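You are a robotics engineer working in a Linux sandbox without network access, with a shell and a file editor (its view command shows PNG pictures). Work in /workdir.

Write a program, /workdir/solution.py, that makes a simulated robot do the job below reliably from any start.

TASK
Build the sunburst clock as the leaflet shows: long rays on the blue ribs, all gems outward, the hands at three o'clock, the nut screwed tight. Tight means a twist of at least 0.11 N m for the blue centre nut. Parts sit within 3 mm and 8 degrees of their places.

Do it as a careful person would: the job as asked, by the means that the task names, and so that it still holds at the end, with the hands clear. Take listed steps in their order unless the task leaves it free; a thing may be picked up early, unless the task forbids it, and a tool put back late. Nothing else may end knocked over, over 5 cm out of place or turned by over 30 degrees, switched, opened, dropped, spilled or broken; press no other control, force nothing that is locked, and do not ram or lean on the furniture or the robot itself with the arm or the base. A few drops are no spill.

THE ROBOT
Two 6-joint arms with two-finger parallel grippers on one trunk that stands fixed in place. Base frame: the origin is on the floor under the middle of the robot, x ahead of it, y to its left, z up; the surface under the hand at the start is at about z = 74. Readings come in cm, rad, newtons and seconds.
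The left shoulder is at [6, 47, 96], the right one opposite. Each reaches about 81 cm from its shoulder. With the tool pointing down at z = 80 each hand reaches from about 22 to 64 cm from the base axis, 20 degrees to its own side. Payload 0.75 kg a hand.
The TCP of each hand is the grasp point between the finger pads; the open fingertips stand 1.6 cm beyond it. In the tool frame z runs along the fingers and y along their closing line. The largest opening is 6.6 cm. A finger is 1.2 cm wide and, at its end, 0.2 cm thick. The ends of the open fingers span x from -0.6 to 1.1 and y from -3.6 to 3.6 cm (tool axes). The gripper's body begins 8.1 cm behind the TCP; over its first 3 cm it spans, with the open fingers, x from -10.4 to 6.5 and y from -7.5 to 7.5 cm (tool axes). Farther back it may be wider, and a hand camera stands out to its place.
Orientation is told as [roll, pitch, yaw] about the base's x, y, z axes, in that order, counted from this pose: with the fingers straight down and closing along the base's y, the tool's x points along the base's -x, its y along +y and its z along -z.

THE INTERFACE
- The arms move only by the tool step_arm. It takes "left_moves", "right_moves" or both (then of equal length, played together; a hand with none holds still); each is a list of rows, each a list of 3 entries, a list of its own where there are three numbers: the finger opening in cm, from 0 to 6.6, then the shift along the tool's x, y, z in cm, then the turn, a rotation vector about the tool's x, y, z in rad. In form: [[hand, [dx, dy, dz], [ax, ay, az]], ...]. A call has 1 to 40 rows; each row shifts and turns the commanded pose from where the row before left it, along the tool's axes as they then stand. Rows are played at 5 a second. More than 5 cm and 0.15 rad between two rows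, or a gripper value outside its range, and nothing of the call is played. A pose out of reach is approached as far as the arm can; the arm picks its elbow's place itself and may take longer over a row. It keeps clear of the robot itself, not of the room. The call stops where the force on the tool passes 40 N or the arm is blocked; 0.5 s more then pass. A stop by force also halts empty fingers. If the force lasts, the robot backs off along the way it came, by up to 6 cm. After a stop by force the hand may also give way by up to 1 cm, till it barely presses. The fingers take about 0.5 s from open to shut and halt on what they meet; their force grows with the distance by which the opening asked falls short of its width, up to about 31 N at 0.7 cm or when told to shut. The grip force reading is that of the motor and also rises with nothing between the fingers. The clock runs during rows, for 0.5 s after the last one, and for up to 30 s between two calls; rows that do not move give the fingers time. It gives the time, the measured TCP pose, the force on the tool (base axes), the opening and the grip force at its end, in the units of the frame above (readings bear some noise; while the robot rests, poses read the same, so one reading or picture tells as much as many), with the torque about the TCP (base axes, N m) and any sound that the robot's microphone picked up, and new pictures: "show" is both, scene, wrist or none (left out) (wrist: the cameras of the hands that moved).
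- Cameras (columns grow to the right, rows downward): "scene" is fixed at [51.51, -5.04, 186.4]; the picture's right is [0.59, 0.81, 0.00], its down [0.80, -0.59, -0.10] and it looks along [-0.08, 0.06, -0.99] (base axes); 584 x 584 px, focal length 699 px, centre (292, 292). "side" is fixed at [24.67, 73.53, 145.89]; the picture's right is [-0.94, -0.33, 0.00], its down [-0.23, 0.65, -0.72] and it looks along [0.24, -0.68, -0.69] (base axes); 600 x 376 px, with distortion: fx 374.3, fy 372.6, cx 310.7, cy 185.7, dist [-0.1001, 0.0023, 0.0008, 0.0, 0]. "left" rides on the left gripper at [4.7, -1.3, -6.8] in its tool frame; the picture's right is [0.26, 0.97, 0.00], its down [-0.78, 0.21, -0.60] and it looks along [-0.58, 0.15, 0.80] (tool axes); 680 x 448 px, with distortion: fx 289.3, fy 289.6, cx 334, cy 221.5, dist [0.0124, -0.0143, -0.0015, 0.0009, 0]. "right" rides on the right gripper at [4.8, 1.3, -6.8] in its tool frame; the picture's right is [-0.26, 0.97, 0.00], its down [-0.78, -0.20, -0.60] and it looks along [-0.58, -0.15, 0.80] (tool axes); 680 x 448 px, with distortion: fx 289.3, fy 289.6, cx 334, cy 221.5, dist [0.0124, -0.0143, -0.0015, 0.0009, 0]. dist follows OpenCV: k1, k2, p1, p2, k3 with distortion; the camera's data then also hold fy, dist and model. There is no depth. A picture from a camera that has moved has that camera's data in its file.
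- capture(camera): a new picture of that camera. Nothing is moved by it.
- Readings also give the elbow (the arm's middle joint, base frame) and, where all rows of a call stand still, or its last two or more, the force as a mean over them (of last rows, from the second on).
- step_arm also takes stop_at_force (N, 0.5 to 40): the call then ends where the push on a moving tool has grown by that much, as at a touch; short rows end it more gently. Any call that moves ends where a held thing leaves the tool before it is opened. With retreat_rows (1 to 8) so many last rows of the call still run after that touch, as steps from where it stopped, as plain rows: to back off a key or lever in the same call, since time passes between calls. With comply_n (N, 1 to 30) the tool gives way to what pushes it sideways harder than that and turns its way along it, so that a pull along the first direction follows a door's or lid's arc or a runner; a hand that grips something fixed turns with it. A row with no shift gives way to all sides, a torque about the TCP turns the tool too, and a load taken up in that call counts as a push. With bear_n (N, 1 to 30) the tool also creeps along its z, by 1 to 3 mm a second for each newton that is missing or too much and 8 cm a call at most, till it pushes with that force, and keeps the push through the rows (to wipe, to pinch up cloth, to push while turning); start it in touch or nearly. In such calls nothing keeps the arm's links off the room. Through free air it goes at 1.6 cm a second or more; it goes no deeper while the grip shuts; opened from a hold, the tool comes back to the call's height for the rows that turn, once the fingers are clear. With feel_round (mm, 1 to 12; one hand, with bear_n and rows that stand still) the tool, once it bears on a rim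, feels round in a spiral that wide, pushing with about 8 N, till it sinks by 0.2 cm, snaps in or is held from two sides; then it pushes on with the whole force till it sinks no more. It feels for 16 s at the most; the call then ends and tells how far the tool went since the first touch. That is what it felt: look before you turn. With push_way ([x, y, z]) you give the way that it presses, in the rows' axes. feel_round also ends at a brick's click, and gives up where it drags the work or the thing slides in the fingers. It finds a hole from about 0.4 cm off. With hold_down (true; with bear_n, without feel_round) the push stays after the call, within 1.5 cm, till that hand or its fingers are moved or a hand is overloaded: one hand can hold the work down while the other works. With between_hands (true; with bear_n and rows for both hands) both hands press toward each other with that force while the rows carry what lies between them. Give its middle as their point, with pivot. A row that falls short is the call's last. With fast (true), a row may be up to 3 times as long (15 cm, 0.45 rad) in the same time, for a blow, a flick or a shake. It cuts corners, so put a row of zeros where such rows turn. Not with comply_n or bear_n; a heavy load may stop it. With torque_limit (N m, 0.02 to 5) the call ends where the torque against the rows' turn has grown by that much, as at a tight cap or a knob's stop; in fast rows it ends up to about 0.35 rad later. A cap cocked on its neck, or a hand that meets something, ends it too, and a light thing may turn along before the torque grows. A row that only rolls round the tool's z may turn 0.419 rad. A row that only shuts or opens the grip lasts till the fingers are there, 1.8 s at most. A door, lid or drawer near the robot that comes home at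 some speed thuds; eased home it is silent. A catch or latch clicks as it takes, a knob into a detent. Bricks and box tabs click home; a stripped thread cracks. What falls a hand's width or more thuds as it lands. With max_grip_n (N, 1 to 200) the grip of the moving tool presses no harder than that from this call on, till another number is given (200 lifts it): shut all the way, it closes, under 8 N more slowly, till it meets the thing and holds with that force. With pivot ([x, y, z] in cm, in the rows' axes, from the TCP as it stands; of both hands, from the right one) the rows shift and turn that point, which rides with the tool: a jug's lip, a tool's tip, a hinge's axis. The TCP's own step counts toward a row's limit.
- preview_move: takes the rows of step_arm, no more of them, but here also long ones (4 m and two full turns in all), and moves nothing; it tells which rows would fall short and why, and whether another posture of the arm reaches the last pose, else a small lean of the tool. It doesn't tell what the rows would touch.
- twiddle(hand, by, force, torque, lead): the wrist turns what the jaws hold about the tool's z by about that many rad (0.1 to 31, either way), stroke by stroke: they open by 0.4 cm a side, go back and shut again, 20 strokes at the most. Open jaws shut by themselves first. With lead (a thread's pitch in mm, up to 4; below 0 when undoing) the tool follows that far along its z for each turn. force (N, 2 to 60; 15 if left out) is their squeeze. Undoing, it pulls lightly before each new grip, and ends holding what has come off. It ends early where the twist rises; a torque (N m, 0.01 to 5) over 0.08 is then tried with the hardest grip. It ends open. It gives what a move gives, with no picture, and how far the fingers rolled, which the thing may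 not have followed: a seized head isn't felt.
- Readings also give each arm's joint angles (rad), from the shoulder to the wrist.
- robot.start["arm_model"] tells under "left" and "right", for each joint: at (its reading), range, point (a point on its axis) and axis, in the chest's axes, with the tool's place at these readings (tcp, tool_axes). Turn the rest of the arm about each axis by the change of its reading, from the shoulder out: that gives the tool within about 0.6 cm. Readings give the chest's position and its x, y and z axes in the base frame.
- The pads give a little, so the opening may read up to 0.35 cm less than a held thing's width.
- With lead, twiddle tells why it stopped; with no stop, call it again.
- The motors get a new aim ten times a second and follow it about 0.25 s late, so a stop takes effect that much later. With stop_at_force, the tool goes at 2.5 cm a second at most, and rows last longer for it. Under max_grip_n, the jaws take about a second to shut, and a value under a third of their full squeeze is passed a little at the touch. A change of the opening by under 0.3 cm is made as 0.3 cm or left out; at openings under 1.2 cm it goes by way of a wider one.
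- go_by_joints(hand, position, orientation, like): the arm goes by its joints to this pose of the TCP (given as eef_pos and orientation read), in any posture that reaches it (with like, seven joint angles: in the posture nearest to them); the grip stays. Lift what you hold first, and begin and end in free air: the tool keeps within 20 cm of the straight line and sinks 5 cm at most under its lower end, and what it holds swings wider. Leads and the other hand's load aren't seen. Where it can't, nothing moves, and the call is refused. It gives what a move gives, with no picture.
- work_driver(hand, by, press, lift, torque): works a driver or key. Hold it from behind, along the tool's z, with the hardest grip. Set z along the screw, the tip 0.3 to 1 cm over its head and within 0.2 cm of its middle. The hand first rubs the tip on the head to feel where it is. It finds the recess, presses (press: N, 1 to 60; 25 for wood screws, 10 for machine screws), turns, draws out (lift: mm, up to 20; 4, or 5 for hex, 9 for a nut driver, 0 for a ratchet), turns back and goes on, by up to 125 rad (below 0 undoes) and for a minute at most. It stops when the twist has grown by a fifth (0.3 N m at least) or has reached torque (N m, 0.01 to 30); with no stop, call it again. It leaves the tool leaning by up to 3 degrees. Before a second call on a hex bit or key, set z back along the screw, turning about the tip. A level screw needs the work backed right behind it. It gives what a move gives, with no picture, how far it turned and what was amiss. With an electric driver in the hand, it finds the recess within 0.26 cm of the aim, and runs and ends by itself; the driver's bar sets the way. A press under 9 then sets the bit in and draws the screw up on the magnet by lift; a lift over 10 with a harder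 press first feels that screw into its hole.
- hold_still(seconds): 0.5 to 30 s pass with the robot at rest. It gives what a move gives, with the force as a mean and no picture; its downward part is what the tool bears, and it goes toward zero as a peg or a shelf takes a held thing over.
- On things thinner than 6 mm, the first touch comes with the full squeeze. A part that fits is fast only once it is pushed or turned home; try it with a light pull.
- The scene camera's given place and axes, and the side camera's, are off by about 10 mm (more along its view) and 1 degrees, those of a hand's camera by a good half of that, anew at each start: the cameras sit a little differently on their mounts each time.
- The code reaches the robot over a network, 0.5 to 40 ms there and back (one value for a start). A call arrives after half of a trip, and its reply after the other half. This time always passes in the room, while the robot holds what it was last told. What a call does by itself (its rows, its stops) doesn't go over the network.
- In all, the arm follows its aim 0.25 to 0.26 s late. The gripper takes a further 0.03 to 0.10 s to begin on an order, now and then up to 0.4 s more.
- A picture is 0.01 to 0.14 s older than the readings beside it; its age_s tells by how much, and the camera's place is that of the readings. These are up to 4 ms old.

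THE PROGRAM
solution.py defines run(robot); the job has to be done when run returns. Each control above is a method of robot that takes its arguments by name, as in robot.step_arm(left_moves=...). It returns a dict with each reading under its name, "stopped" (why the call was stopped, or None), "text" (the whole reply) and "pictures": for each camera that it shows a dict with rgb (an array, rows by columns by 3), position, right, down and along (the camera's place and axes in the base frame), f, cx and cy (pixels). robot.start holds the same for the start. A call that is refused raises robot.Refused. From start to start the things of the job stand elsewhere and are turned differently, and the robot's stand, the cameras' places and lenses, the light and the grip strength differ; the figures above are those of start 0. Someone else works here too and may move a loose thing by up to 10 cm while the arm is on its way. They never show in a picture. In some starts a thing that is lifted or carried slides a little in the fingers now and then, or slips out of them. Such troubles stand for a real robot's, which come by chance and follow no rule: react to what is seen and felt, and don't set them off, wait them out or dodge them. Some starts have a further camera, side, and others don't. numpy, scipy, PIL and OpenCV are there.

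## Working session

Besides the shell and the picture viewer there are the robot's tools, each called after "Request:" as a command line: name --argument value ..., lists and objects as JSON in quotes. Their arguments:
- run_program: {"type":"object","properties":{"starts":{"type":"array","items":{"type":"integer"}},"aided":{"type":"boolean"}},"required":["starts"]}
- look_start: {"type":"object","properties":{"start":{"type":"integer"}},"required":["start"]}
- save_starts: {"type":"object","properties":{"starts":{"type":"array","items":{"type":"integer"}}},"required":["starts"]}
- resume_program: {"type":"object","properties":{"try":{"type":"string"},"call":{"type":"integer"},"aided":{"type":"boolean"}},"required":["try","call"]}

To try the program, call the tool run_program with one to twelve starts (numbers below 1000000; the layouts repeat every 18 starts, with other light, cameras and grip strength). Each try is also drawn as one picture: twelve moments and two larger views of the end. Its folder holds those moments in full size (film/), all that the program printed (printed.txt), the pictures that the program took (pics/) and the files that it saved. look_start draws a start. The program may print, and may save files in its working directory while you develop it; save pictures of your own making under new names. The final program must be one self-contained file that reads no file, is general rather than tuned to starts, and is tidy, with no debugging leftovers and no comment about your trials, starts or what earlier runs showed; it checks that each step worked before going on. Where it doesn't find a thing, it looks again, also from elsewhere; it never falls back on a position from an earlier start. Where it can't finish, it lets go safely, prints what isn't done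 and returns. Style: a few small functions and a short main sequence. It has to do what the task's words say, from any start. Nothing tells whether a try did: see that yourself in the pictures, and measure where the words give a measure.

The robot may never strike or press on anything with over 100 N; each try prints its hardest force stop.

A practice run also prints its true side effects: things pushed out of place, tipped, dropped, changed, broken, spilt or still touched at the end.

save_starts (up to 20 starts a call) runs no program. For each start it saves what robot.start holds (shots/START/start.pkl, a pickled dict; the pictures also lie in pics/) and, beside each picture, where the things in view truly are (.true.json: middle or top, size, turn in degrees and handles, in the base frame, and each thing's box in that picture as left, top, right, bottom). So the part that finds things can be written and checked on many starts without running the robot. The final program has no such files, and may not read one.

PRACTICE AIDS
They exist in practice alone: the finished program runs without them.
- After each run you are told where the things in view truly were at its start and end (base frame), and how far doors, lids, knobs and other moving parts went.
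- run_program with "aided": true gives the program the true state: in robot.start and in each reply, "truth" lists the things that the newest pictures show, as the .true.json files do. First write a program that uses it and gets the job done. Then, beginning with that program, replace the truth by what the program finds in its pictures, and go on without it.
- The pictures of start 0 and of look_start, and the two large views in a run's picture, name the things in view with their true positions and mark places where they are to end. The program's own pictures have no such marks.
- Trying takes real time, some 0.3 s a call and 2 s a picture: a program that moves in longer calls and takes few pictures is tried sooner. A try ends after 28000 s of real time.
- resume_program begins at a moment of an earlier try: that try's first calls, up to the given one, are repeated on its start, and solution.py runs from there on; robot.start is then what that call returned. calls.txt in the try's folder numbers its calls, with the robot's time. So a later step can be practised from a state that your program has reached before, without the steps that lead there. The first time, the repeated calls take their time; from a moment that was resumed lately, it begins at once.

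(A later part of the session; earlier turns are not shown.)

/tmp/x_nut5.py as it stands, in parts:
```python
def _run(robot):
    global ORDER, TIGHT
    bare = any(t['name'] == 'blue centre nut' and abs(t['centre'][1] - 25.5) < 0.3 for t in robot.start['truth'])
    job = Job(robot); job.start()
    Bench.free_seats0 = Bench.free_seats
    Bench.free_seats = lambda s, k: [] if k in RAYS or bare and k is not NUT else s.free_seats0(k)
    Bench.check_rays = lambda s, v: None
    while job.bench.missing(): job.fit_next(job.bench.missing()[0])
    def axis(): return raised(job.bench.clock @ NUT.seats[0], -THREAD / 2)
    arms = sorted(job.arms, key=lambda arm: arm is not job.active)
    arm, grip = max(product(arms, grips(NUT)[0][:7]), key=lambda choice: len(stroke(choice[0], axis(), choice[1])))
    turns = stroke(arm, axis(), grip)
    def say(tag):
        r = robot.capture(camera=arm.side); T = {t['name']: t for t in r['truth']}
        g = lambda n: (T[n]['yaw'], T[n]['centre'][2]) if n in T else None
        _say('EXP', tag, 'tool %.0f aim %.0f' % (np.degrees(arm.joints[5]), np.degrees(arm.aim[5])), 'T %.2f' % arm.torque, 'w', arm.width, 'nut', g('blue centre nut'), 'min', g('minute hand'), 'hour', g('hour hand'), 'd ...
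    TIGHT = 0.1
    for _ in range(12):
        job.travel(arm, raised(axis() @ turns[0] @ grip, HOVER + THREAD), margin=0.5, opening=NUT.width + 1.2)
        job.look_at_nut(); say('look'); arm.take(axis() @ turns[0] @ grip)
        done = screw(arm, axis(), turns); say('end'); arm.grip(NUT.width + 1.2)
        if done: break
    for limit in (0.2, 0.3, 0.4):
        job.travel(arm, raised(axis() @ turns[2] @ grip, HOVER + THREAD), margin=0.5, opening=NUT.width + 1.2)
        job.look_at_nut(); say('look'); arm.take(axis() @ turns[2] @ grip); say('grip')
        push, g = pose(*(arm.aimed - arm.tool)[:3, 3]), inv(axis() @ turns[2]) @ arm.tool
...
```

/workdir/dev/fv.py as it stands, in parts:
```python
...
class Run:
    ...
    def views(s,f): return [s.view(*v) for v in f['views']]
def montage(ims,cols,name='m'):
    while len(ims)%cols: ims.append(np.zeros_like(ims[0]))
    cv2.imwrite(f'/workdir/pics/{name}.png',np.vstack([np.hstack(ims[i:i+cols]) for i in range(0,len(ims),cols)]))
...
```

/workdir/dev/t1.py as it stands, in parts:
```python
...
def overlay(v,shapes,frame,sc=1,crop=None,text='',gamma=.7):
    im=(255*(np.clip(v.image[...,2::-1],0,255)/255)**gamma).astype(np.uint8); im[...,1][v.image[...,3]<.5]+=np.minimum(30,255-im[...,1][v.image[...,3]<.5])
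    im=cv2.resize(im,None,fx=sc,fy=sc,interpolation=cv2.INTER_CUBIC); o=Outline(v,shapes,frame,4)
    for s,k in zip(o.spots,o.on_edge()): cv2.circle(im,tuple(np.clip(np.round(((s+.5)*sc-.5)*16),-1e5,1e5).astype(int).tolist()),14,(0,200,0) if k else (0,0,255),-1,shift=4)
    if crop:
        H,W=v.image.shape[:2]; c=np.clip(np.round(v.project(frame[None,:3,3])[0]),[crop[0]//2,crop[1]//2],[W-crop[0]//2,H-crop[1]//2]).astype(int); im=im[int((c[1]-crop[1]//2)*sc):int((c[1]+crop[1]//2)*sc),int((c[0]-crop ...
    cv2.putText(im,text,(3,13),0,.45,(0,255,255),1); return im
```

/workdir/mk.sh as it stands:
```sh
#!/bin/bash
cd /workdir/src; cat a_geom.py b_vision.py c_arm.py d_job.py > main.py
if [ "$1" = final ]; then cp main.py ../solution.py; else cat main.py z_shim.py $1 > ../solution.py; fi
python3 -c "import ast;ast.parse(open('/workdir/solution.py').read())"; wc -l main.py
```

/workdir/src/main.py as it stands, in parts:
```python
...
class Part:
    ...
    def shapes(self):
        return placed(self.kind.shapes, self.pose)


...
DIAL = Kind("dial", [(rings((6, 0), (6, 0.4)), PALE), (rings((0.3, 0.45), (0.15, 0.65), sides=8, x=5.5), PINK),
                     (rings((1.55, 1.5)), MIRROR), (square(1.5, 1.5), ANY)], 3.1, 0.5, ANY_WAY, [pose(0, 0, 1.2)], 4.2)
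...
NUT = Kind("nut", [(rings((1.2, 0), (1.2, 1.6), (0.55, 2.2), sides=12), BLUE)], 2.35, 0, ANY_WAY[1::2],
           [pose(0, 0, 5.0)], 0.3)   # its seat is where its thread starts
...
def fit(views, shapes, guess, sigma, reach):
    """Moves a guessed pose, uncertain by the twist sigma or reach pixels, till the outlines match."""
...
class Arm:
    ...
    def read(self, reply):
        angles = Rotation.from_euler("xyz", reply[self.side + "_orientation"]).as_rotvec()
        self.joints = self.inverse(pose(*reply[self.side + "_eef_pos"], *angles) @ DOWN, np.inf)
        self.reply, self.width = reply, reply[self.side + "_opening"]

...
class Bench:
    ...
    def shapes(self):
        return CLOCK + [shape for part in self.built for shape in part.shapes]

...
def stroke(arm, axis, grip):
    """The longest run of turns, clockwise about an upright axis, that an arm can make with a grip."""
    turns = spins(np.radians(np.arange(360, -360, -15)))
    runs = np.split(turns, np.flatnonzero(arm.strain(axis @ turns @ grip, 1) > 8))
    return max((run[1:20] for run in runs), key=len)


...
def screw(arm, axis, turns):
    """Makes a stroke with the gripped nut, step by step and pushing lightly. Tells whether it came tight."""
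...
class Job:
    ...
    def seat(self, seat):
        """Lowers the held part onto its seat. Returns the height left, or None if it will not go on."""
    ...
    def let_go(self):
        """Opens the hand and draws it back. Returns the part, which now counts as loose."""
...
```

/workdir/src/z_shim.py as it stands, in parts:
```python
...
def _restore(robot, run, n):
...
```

```bash
cd /workdir; grep "EXP\|depth\|screw\|lower" runs/021_start0/trace.txt | cut -c1-140 | sed 's/min (.*//; s/min None.*//' | head -120; grep -h "left the tool" runs/*/trace.txt | cut -c1-150 | head -20
```

```text
[45 105s]    lower 0.13 span 58.8
[52 113s]    screw False 8 torque 0.08 nut [ 0.03 -0.14  0.12] w 2.17 tilt 13
[58 129s]    depth -0.17
[59 129s] EXP look tool -91 aim -91 T -0.03 w 3.6 nut (-170.0, 83.2) 
[73 146s]    screw False 12 torque -0.02 nut [0.02 0.1  0.36] w 2.17 tilt 12
[74 146s] EXP end tool 83 aim 84 T -0.02 w 2.17 nut (35.0, 83.2) 
[77 154s]    depth -0.09
[78 154s] EXP look tool -91 aim -91 T -0.04 w 3.57 nut (35.0, 83.2) 
[92 171s]    screw False 12 torque -0.03 nut [ 0.18 -0.12  0.32] w 2.26 tilt 12
[93 171s] EXP end tool 84 aim 84 T -0.03 w 2.26 nut (-132.0, 83.1) 
[96 180s]    depth -0.07
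[97 180s] EXP look tool -91 aim -92 T -0.00 w 3.55 nut (-132.0, 83.1) 
[111 197s]    screw False 12 torque 0.07 nut [ 0.24 -0.06 -0.07] w 2.29 tilt 12
[112 197s] EXP end tool 83 aim 84 T 0.07 w 2.29 nut (65.0, 83.1) 
[115 206s]    depth -0.02
[116 206s] EXP look tool -91 aim -91 T -0.05 w 3.58 nut (65.0, 83.1) 
[130 223s]    screw False 12 torque 0.01 nut [0.02 0.02 0.09] w 2.16 tilt 12
[131 223s] EXP end tool 84 aim 85 T 0.01 w 2.16 nut (-99.0, 83.0) 
[134 231s]    depth -0.04
[135 231s] EXP look tool -91 aim -91 T -0.04 w 3.55 nut (-99.0, 83.0) 
[149 248s]    screw False 12 torque 0.02 nut [ 0.3  -0.12  0.42] w 2.29 tilt 12
[150 248s] EXP end tool 83 aim 84 T 0.02 w 2.29 nut (95.0, 83.0) 
[153 256s]    depth 0.06
[154 256s] EXP look tool -91 aim -91 T -0.05 w 3.58 nut (95.0, 83.0) 
[166 271s]    screw True 12 torque 0.10 nut [0.22 0.08 0.06] w 2.31 tilt 12
[167 271s] EXP end tool 54 aim 54 T 0.10 w 2.31 nut (-39.0, 83.0) 
[170 278s]    depth 0.07
[171 278s] EXP look tool -62 aim -63 T 0.05 w 3.51 nut (-39.0, 83.0) 
[175 282s] EXP grip tool -63 aim -63 T 0.05 w 2.21 nut (-43.0, 83.1) 
[177 284s] EXP fwd tool -55 aim -54 T -0.02 w 2.21 nut (-51.0, 83.0) 
[179 285s] EXP fwd tool -46 aim -46 T 0.06 w 2.21 nut (-59.0, 83.0) 
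[181 286s] EXP fwd tool -37 aim -37 T 0.04 w 2.21 nut (-68.0, 82.9) 
[183 287s] EXP fwd tool -28 aim -28 T 0.02 w 2.21 nut (-76.0, 83.0) 
[185 288s] EXP fwd tool -19 aim -18 T 0.05 w 2.21 nut (-83.0, 82.9) 
[187 289s] EXP fwd tool -10 aim -9 T 0.02 w 2.21 nut (-92.0, 82.9) 
[189 291s] EXP fwd tool -0 aim 1 T 0.01 w 2.21 nut (-100.0, 83.0) 
[191 292s] EXP fwd tool 9 aim 10 T 0.00 w 2.21 nut (-108.0, 83.0) 
[193 293s] EXP fwd tool 19 aim 20 T 0.04 w 2.21 nut (-116.0, 83.0) 
[195 294s] EXP fwd tool 28 aim 29 T 0.02 w 2.21 nut (-124.0, 83.0) 
[197 296s] EXP fwd tool 37 aim 38 T 0.01 w 2.21 nut (-132.0, 83.0) 
[199 297s] EXP fwd tool 47 aim 47 T 0.02 w 2.21 nut (-140.0, 82.9) 
[201 298s] EXP fwd tool 55 aim 55 T 0.05 w 2.21 nut (-148.0, 83.0) 
[203 299s] EXP fwd tool 63 aim 63 T -0.04 w 2.19 nut (-156.0, 82.9) 
[205 300s] EXP fwd tool 71 aim 71 T 0.02 w 2.19 nut (-164.0, 82.9) 
[207 302s] EXP fwd tool 79 aim 79 T -0.00 w 2.19 nut (-172.0, 82.9) 
[209 304s] EXP open tool 79 aim 79 T -0.02 w 3.58 nut (-172.0, 82.9) 
[211 309s]    depth 0.12
[212 309s] EXP look tool -62 aim -62 T -0.07 w 3.58 nut (-172.0, 82.9) 
[216 313s] EXP grip tool -63 aim -63 T 0.03 w 2.28 nut (-174.0, 82.9) 
[218 314s] EXP fwd tool -55 aim -55 T 0.01 w 2.28 nut (178.0, 82.9) 
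[220 316s] EXP fwd tool -47 aim -46 T 0.05 w 2.28 nut (170.0, 82.9) 
[222 317s] EXP fwd tool -39 aim -38 T 0.03 w 2.26 nut (162.0, 82.9) 
[224 318s] EXP fwd tool -30 aim -28 T 0.03 w 2.26 nut (154.0, 82.9) 
[226 319s] EXP fwd tool -20 aim -19 T 0.02 w 2.26 nut (146.0, 82.9) 
[228 320s] EXP fwd tool -11 aim -10 T -0.01 w 2.26 nut (138.0, 82.9) 
[230 322s] EXP fwd tool -1 aim -0 T 0.03 w 2.26 nut (130.0, 82.9) 
[232 323s] EXP fwd tool 9 aim 9 T -0.01 w 2.26 nut (122.0, 83.0) 
[234 324s] EXP fwd tool 18 aim 19 T 0.06 w 2.26 nut (113.0, 82.9) 
[236 325s] EXP fwd tool 28 aim 28 T 0.02 w 2.26 nut (105.0, 82.9) 
[238 326s] EXP fwd tool 36 aim 37 T 0.04 w 2.26 nut (97.0, 82.9) 
[240 328s] EXP fwd tool 46 aim 46 T 0.07 w 2.26 nut (89.0, 82.9) 
[242 329s] EXP fwd tool 54 aim 54 T 0.00 w 2.26 nut (81.0, 82.9) 
[244 330s] EXP fwd tool 62 aim 63 T 0.06 w 2.26 nut (73.0, 82.9) 
[246 331s] EXP fwd tool 70 aim 71 T 0.01 w 2.26 nut (64.0, 82.9) 
[248 332s] EXP fwd tool 78 aim 78 T -0.01 w 2.26 nut (57.0, 82.9) 
[250 334s] EXP back tool 75 aim 74 T 0.06 w 2.26 nut (60.0, 82.9) 
[252 334s] EXP back tool 71 aim 71 T 0.03 w 2.26 nut (64.0, 82.9) 
[254 335s] EXP back tool 67 aim 67 T 0.05 w 2.26 nut (68.0, 82.9) 
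[256 336s] EXP back tool 63 aim 63 T 0.03 w 2.26 nut (72.0, 82.9) 
[258 337s] EXP back tool 59 aim 58 T -0.00 w 2.26 nut (76.0, 82.9) 
[260 338s] EXP back tool 55 aim 54 T 0.00 w 2.26 nut (80.0, 82.9) 
[262 339s] EXP back tool 50 aim 50 T 0.08 w 2.26 nut (83.0, 82.9) 
[264 341s] EXP open tool 50 aim 50 T -0.00 w 3.55 nut (84.0, 82.9) 
[266 346s]    depth 0.15
[267 346s] EXP look tool -63 aim -62 T 0.03 w 3.55 nut (84.0, 82.9) 
[271 350s] EXP grip tool -63 aim -63 T -0.01 w 2.17 nut (84.0, 82.9) 
[273 351s] EXP fwd tool -56 aim -55 T -0.03 w 2.17 nut (76.0, 82.9) 
[275 353s] EXP fwd tool -47 aim -47 T 0.02 w 2.17 nut (68.0, 82.9) 
[277 354s] EXP fwd tool -38 aim -38 T -0.05 w 2.17 nut (59.0, 82.9) 
[279 355s] EXP fwd tool -30 aim -29 T 0.01 w 2.17 nut (52.0, 82.9) 
[281 356s] EXP fwd tool -20 aim -19 T 0.06 w 2.17 nut (44.0, 82.9) 
[283 357s] EXP fwd tool -11 aim -10 T 0.05 w 2.17 nut (36.0, 82.9) 
[285 358s] EXP fwd tool -1 aim -0 T 0.02 w 2.16 nut (28.0, 82.9) 
[287 360s] EXP fwd tool 9 aim 9 T 0.05 w 2.16 nut (20.0, 82.9) 
[289 361s] EXP fwd tool 18 aim 19 T 0.08 w 2.16 nut (12.0, 82.9) 
[291 362s] EXP fwd tool 27 aim 28 T 0.04 w 2.16 nut (4.0, 82.9) 
[293 363s] EXP fwd tool 36 aim 37 T 0.06 w 2.16 nut (-4.0, 82.9) 
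[295 364s] EXP fwd tool 45 aim 45 T 0.03 w 2.16 nut (-12.0, 82.9) 
[297 366s] EXP fwd tool 53 aim 54 T 0.03 w 2.16 nut (-20.0, 82.9) 
[299 367s] EXP fwd tool 62 aim 62 T 0.03 w 2.16 nut (-28.0, 82.9) 
[301 368s] EXP fwd tool 69 aim 70 T 0.05 w 2.16 nut (-36.0, 82.9) 
[303 369s] EXP fwd tool 77 aim 78 T 0.05 w 2.16 nut (-44.0, 82.8) 
[305 370s] EXP back tool 74 aim 74 T -0.02 w 2.16 nut (-41.0, 82.9) 
[307 371s] EXP back tool 71 aim 70 T -0.04 w 2.16 nut (-37.0, 82.9) 
[309 372s] EXP back tool 66 aim 66 T -0.05 w 2.16 nut (-33.0, 82.9) 
[311 373s] EXP back tool 63 aim 62 T -0.04 w 2.16 nut (-29.0, 82.9) 
[313 374s] EXP back tool 58 aim 58 T 0.01 w 2.16 nut (-25.0, 82.9) 
[315 375s] EXP back tool 54 aim 54 T -0.06 w 2.16 nut (-21.0, 82.9) 
[317 376s] EXP back tool 50 aim 50 T -0.05 w 2.16 nut (-17.0, 82.9) 
[319 379s] EXP open tool 50 aim 50 T 0.01 w 3.55 nut (-17.0, 82.9) 
[290 450s] !! step_arm stopped in row 12 (left hand): the held thing left the tool; the commanded pose is now the measured one ['stopped in row 12 (le
[186 552s] !! step_arm stopped in row 19 (left hand): the held thing left the tool; the commanded pose is now the measured one ['stopped in row 19 (le
[186 552s] MISHAP stopped in row 19 (left hand): the held thing left the tool; the commanded pose is now the measured one
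[195 516s] !! step_arm stopped in row 25 (right hand): the held thing left the tool; the commanded pose is now the measured one ['stopped in row 25 (r
[195 516s] MISHAP stopped in row 25 (right hand): the held thing left the tool; the commanded pose is now the measured one
[211 548s] !! step_arm stopped in row 25 (right hand): the held thing left the tool; the commanded pose is now the measured one ['stopped in row 25 (r
[211 548s] MISHAP stopped in row 25 (right hand): the held thing left the tool; the commanded pose is now the measured one
[233 596s] !! step_arm stopped in row 25 (right hand): the held thing left the tool; the commanded pose is now the measured one ['stopped in row 25 (r
[233 596s] MISHAP stopped in row 25 (right hand): the held thing left the tool; the commanded pose is now the measured one
[249 625s] !! step_arm stopped in row 21 (right hand): the held thing left the tool; the commanded pose is now the measured one ['stopped in row 21 (r
[249 625s] MISHAP stopped in row 21 (right hand): the held thing left the tool; the commanded pose is now the measured one
[265 656s] !! step_arm stopped in row 25 (right hand): the held thing left the tool; the commanded pose is now the measured one ['stopped in row 25 (r
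[265 656s] MISHAP stopped in row 25 (right hand): the held thing left the tool; the commanded pose is now the measured one
[263 591s] !! step_arm stopped in row 19 (left hand): the held thing left the tool; the commanded pose is now the measured one ['stops so far: 3, the 
[263 591s] MISHAP stopped in row 19 (left hand): the held thing left the tool; the commanded pose is now the measured one
[249 592s] !! step_arm stopped in row 21 (right hand): the held thing left the tool; the commanded pose is now the measured one ['stopped in row 21 (r
[249 592s] MISHAP stopped in row 21 (right hand): the held thing left the tool; the commanded pose is now the measured one
[265 619s] !! step_arm stopped in row 14 (right hand): the held thing left the tool; the commanded pose is now the measured one ['stopped in row 14 (r
[265 619s] MISHAP stopped in row 14 (right hand): the held thing left the tool; the commanded pose is now the measured one
[322 708s] !! step_arm stopped in row 14 (right hand): the held thing left the tool; the commanded pose is now the measured one ['stopped in row 14 (r
```

```bash
cd /workdir; python3 - <<'EOF'
s=open('/tmp/x_nut5.py').read()
s=s.replace("TIGHT = 0.1\n","TIGHT = 0.14\n").replace("range(12):","range(22):")
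open('/tmp/x_nut5.py','w').write(s)
a=s.index("    bare = any"); b=s.index("    def axis()")
t=s[:a]+"""    job = _restore(robot, '014_start8', 390); arm = job.active; seat = NUT.seats[0]
    turns = stroke(arm, job.bench.clock @ seat, inv(job.held.pose)); print(job.seat(seat @ turns[0]))
    screw(arm, job.bench.clock @ seat, turns); job.let_go(); job.bench.built.append(Part(NUT, seat))
"""+s[b:]
open('/tmp/x_nut6.py','w').write(t)
EOF
./mk.sh /tmp/x_nut6.py
```

```text
1092 main.py
```

Request:
resume_program --try "014_start8" --call 390 --aided true

```text
start 8: the program ran to its end; ended at 1184 s after 321 calls; force stops 0; side effects: none; picture: runs/022_start8/film.png
truly, at the start (base frame, cm): long ray middle [49.6, 38.9, 75.8], turned -69.0 degrees; short ray middle [31.1, -32.5, 75.8], turned -43.0 degrees; short ray middle [34.5, -26.5, 75.8], turned -88.0 degrees; long ray middle [53.8, 33.5, 75.8], turned -91.0 degrees; short ray middle [37.1, -20.8, 75.8], turned -68.0 degrees; short ray middle [36.2, -14.9, 75.8], turned -122.0 degrees; long ray middle [53.8, 28.5, 75.8], turned -90.0 degrees; short ray middle [38.4, 43.6, 75.8], turned -87.0 degrees; short ray middle [34.0, 33.9, 75.8], turned 78.0 degrees; long ray middle [54.0, 21.7, 75.8], turned -53.0 degrees; short ray middle [34.5, 28.5, 75.8], turned -92.0 degrees; short ray middle [39.5, 18.6, 75.8], turned 91.0 degrees; clock dial middle [51.0, -22.0, 75.7], turned -84.0 degrees; hour hand middle [54.7, -41.3, 75.0], turned 141.0 degrees; minute hand middle [44.2, -33.5, 75.4], turned -90.0 degrees; blue centre nut middle [45.6, 32.3, 76.1], turned 8.0 degrees
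truly, at the end (base frame, cm): long ray middle [52.7, 3.4, 77.9], turned -90.0 degrees; short ray middle [36.8, -0.5, 77.9], turned 119.0 degrees; short ray middle [47.6, -3.4, 77.9], turned -150.0 degrees; long ray middle [43.6, 12.4, 77.9], turned 0.0 degrees; short ray middle [39.7, -3.4, 77.9], turned 150.0 degrees; short ray middle [50.5, -0.5, 77.9], turned -120.0 degrees; long ray middle [43.7, -5.7, 77.9], turned 180.0 degrees; short ray middle [47.6, 10.2, 77.9], turned -30.0 degrees; short ray middle [50.4, 7.3, 77.9], turned -60.0 degrees; long ray middle [34.5, 3.4, 77.9], turned 89.0 degrees; short ray middle [39.7, 10.2, 77.9], turned 30.0 degrees; short ray middle [36.9, 7.3, 77.9], turned 60.0 degrees; clock dial middle [43.6, 3.4, 79.0], turned -90.0 degrees; hour hand middle [43.6, 2.1, 80.2], turned 177.0 degrees; minute hand middle [45.8, 3.2, 81.1], turned -94.0 degrees; blue centre nut middle [43.6, 3.4, 82.6], turned -104.0 degrees
0.07322510721708397
cpu 14 sim 1183.8 calls 322
```

```bash
cd /workdir; grep "EXP\|!!" runs/022_start8/trace.txt | cut -c1-140 | sed 's/, [0-9.]*)/)/g; s/dial.*//' | tail -n +14
```

```text
[213 1088s] EXP end tool 115 aim 117 T 0.08 w 2.16 nut (-7.0) min (-92.0) hour (178.0) 
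[218 1100s] EXP look tool -153 aim -153 T 0.03 w 3.56 nut (-7.0) min (-92.0) hour (178.0) 
[228 1111s] EXP end tool -65 aim -63 T 0.15 w 2.16 nut (-96.0) min (-98.0) hour (173.0) 
[232 1117s] EXP look tool -123 aim -123 T -0.01 w 3.56 nut (-96.0) min (-97.0) hour (174.0) 
[236 1122s] EXP grip tool -122 aim -122 T 0.01 w 2.29 nut (-95.0) min (-97.0) hour (174.0) 
[238 1123s] EXP fwd tool -116 aim -115 T 0.20 w 2.24 nut (-95.0) min (-97.0) hour (174.0) 
[240 1124s] EXP fwd tool -109 aim -107 T 0.29 w 2.21 nut (-98.0) min (-97.0) hour (173.0) 
[242 1126s] EXP open tool -109 aim -107 T -0.00 w 3.51 nut (-98.0) min (-97.0) hour (173.0) 
[245 1129s] EXP look tool -123 aim -123 T 0.02 w 3.51 nut (-98.0) min (-97.0) hour (173.0) 
[249 1133s] EXP grip tool -123 aim -122 T 0.00 w 2.29 nut (-98.0) min (-97.0) hour (174.0) 
[251 1134s] EXP fwd tool -116 aim -115 T 0.08 w 2.24 nut (-98.0) min (-97.0) hour (174.0) 
[253 1135s] EXP fwd tool -110 aim -107 T 0.21 w 2.16 nut (-98.0) min (-97.0) hour (174.0) 
[255 1136s] EXP fwd tool -102 aim -99 T 0.32 w 2.16 nut (-104.0) min (-98.0) hour (173.0) 
[257 1137s] EXP back tool -102 aim -103 T -0.20 w 2.16 nut (-104.0) min (-97.0) hour (174.0) 
[259 1138s] EXP back tool -106 aim -107 T -0.26 w 2.16 nut (-100.0) min (-96.0) hour (174.0) 
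[261 1139s] EXP back tool -111 aim -111 T -0.21 w 2.16 nut (-96.0) min (-96.0) hour (175.0) 
[263 1140s] EXP back tool -115 aim -115 T -0.17 w 2.16 nut (-92.0) min (-95.0) hour (176.0) 
[265 1141s] EXP back tool -118 aim -119 T -0.19 w 2.16 nut (-88.0) min (-93.0) hour (178.0) 
[267 1142s] EXP back tool -122 aim -123 T -0.16 w 2.16 nut (-85.0) min (-92.0) hour (179.0) 
[269 1143s] EXP back tool -127 aim -127 T -0.19 w 2.16 nut (-80.0) min (-91.0) hour (-180.0) 
[271 1145s] EXP open tool -128 aim -127 T -0.03 w 3.56 nut (-80.0) min (-91.0) hour (-180.0) 
[274 1147s] EXP look tool -124 aim -123 T -0.02 w 3.56 nut (-80.0) min (-91.0) hour (-180.0) 
[278 1152s] EXP grip tool -125 aim -124 T 0.01 w 2.24 nut (-80.0) min (-91.0) hour (-180.0) 
[280 1153s] EXP fwd tool -119 aim -117 T 0.24 w 2.24 nut (-86.0) min (-93.0) hour (178.0) 
[282 1154s] EXP fwd tool -112 aim -109 T 0.24 w 2.24 nut (-94.0) min (-94.0) hour (177.0) 
[284 1155s] EXP fwd tool -104 aim -101 T 0.31 w 2.24 nut (-101.0) min (-94.0) hour (176.0) 
[286 1156s] EXP fwd tool -96 aim -93 T 0.33 w 2.24 nut (-109.0) min (-95.0) hour (175.0) 
[288 1158s] EXP fwd tool -88 aim -85 T 0.35 w 2.26 nut (-115.0) min (-96.0) hour (174.0) 
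[290 1159s] EXP fwd tool -80 aim -77 T 0.32 w 2.29 nut (-117.0) min (-97.0) hour (173.0) 
[292 1160s] EXP fwd tool -72 aim -69 T 0.35 w 2.31 nut (-118.0) min (-98.0) hour (173.0) 
[294 1161s] EXP fwd tool -63 aim -61 T 0.17 w 2.29 nut (-119.0) min (-99.0) hour (172.0) 
[296 1162s] EXP fwd tool -55 aim -53 T 0.28 w 2.21 nut (-119.0) min (-99.0) hour (172.0) 
[298 1164s] EXP fwd tool -48 aim -45 T 0.28 w 2.13 nut (-119.0) min (-99.0) hour (172.0) 
[300 1165s] EXP fwd tool -39 aim -37 T 0.21 w 2.05 nut (-120.0) min (-99.0) hour (172.0) 
[302 1166s] EXP fwd tool -33 aim -29 T 0.51 w 2.05 nut (-126.0) min (-100.0) hour (171.0) 
[304 1167s] EXP back tool -34 aim -33 T 0.00 w 2.05 nut (-126.0) min (-100.0) hour (171.0) 
[306 1168s] EXP back tool -36 aim -37 T -0.26 w 2.03 nut (-124.0) min (-99.0) hour (172.0) 
[308 1169s] EXP back tool -40 aim -41 T -0.26 w 2.03 nut (-120.0) min (-98.0) hour (173.0) 
[310 1170s] EXP back tool -44 aim -45 T -0.27 w 2.03 nut (-116.0) min (-97.0) hour (174.0) 
[312 1171s] EXP back tool -48 aim -49 T -0.22 w 2.03 nut (-112.0) min (-96.0) hour (175.0) 
[314 1172s] EXP back tool -52 aim -53 T -0.25 w 2.03 nut (-109.0) min (-95.0) hour (176.0) 
[316 1173s] EXP back tool -56 aim -57 T -0.20 w 2.03 nut (-105.0) min (-94.0) hour (177.0) 
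[318 1175s] EXP open tool -57 aim -57 T -0.01 w 3.54 nut (-104.0) min (-94.0) hour (177.0) 
```

```bash
cd /workdir/dev; cat > /tmp/d1.py <<'EOF'
import sys; sys.path.insert(0,'/workdir/dev')
from fv import *
ims=[]
for run in ['019_start18','019_start26','019_start30','019_start32','018_start0','018_start12','018_start14']:
    r=Run('/workdir/runs/'+run)
    F=[f for f in r.fits if f['by']=='measure' and f['name']=='dial' and len(f['views'])==1]
    for n in sorted({f['n'] for f in F})[:2]:
        f=max([f for f in F if f['n']==n],key=lambda f:f['score']); v=r.views(f)[0]
        g=fit([v],DIAL.shapes[1:2],f['pose'],(0.25,0.25,0.1,0.01,0.01,0.01),4)
        ims.append(overlay(v,f['shapes'],f['pose'],0.6,None,f"{run[-2:]} {n} {g.score:.0f} {g.support:.2f}",gamma=1))
montage(ims,3)
EOF
python3 /tmp/d1.py
```

```text
(no output)
```

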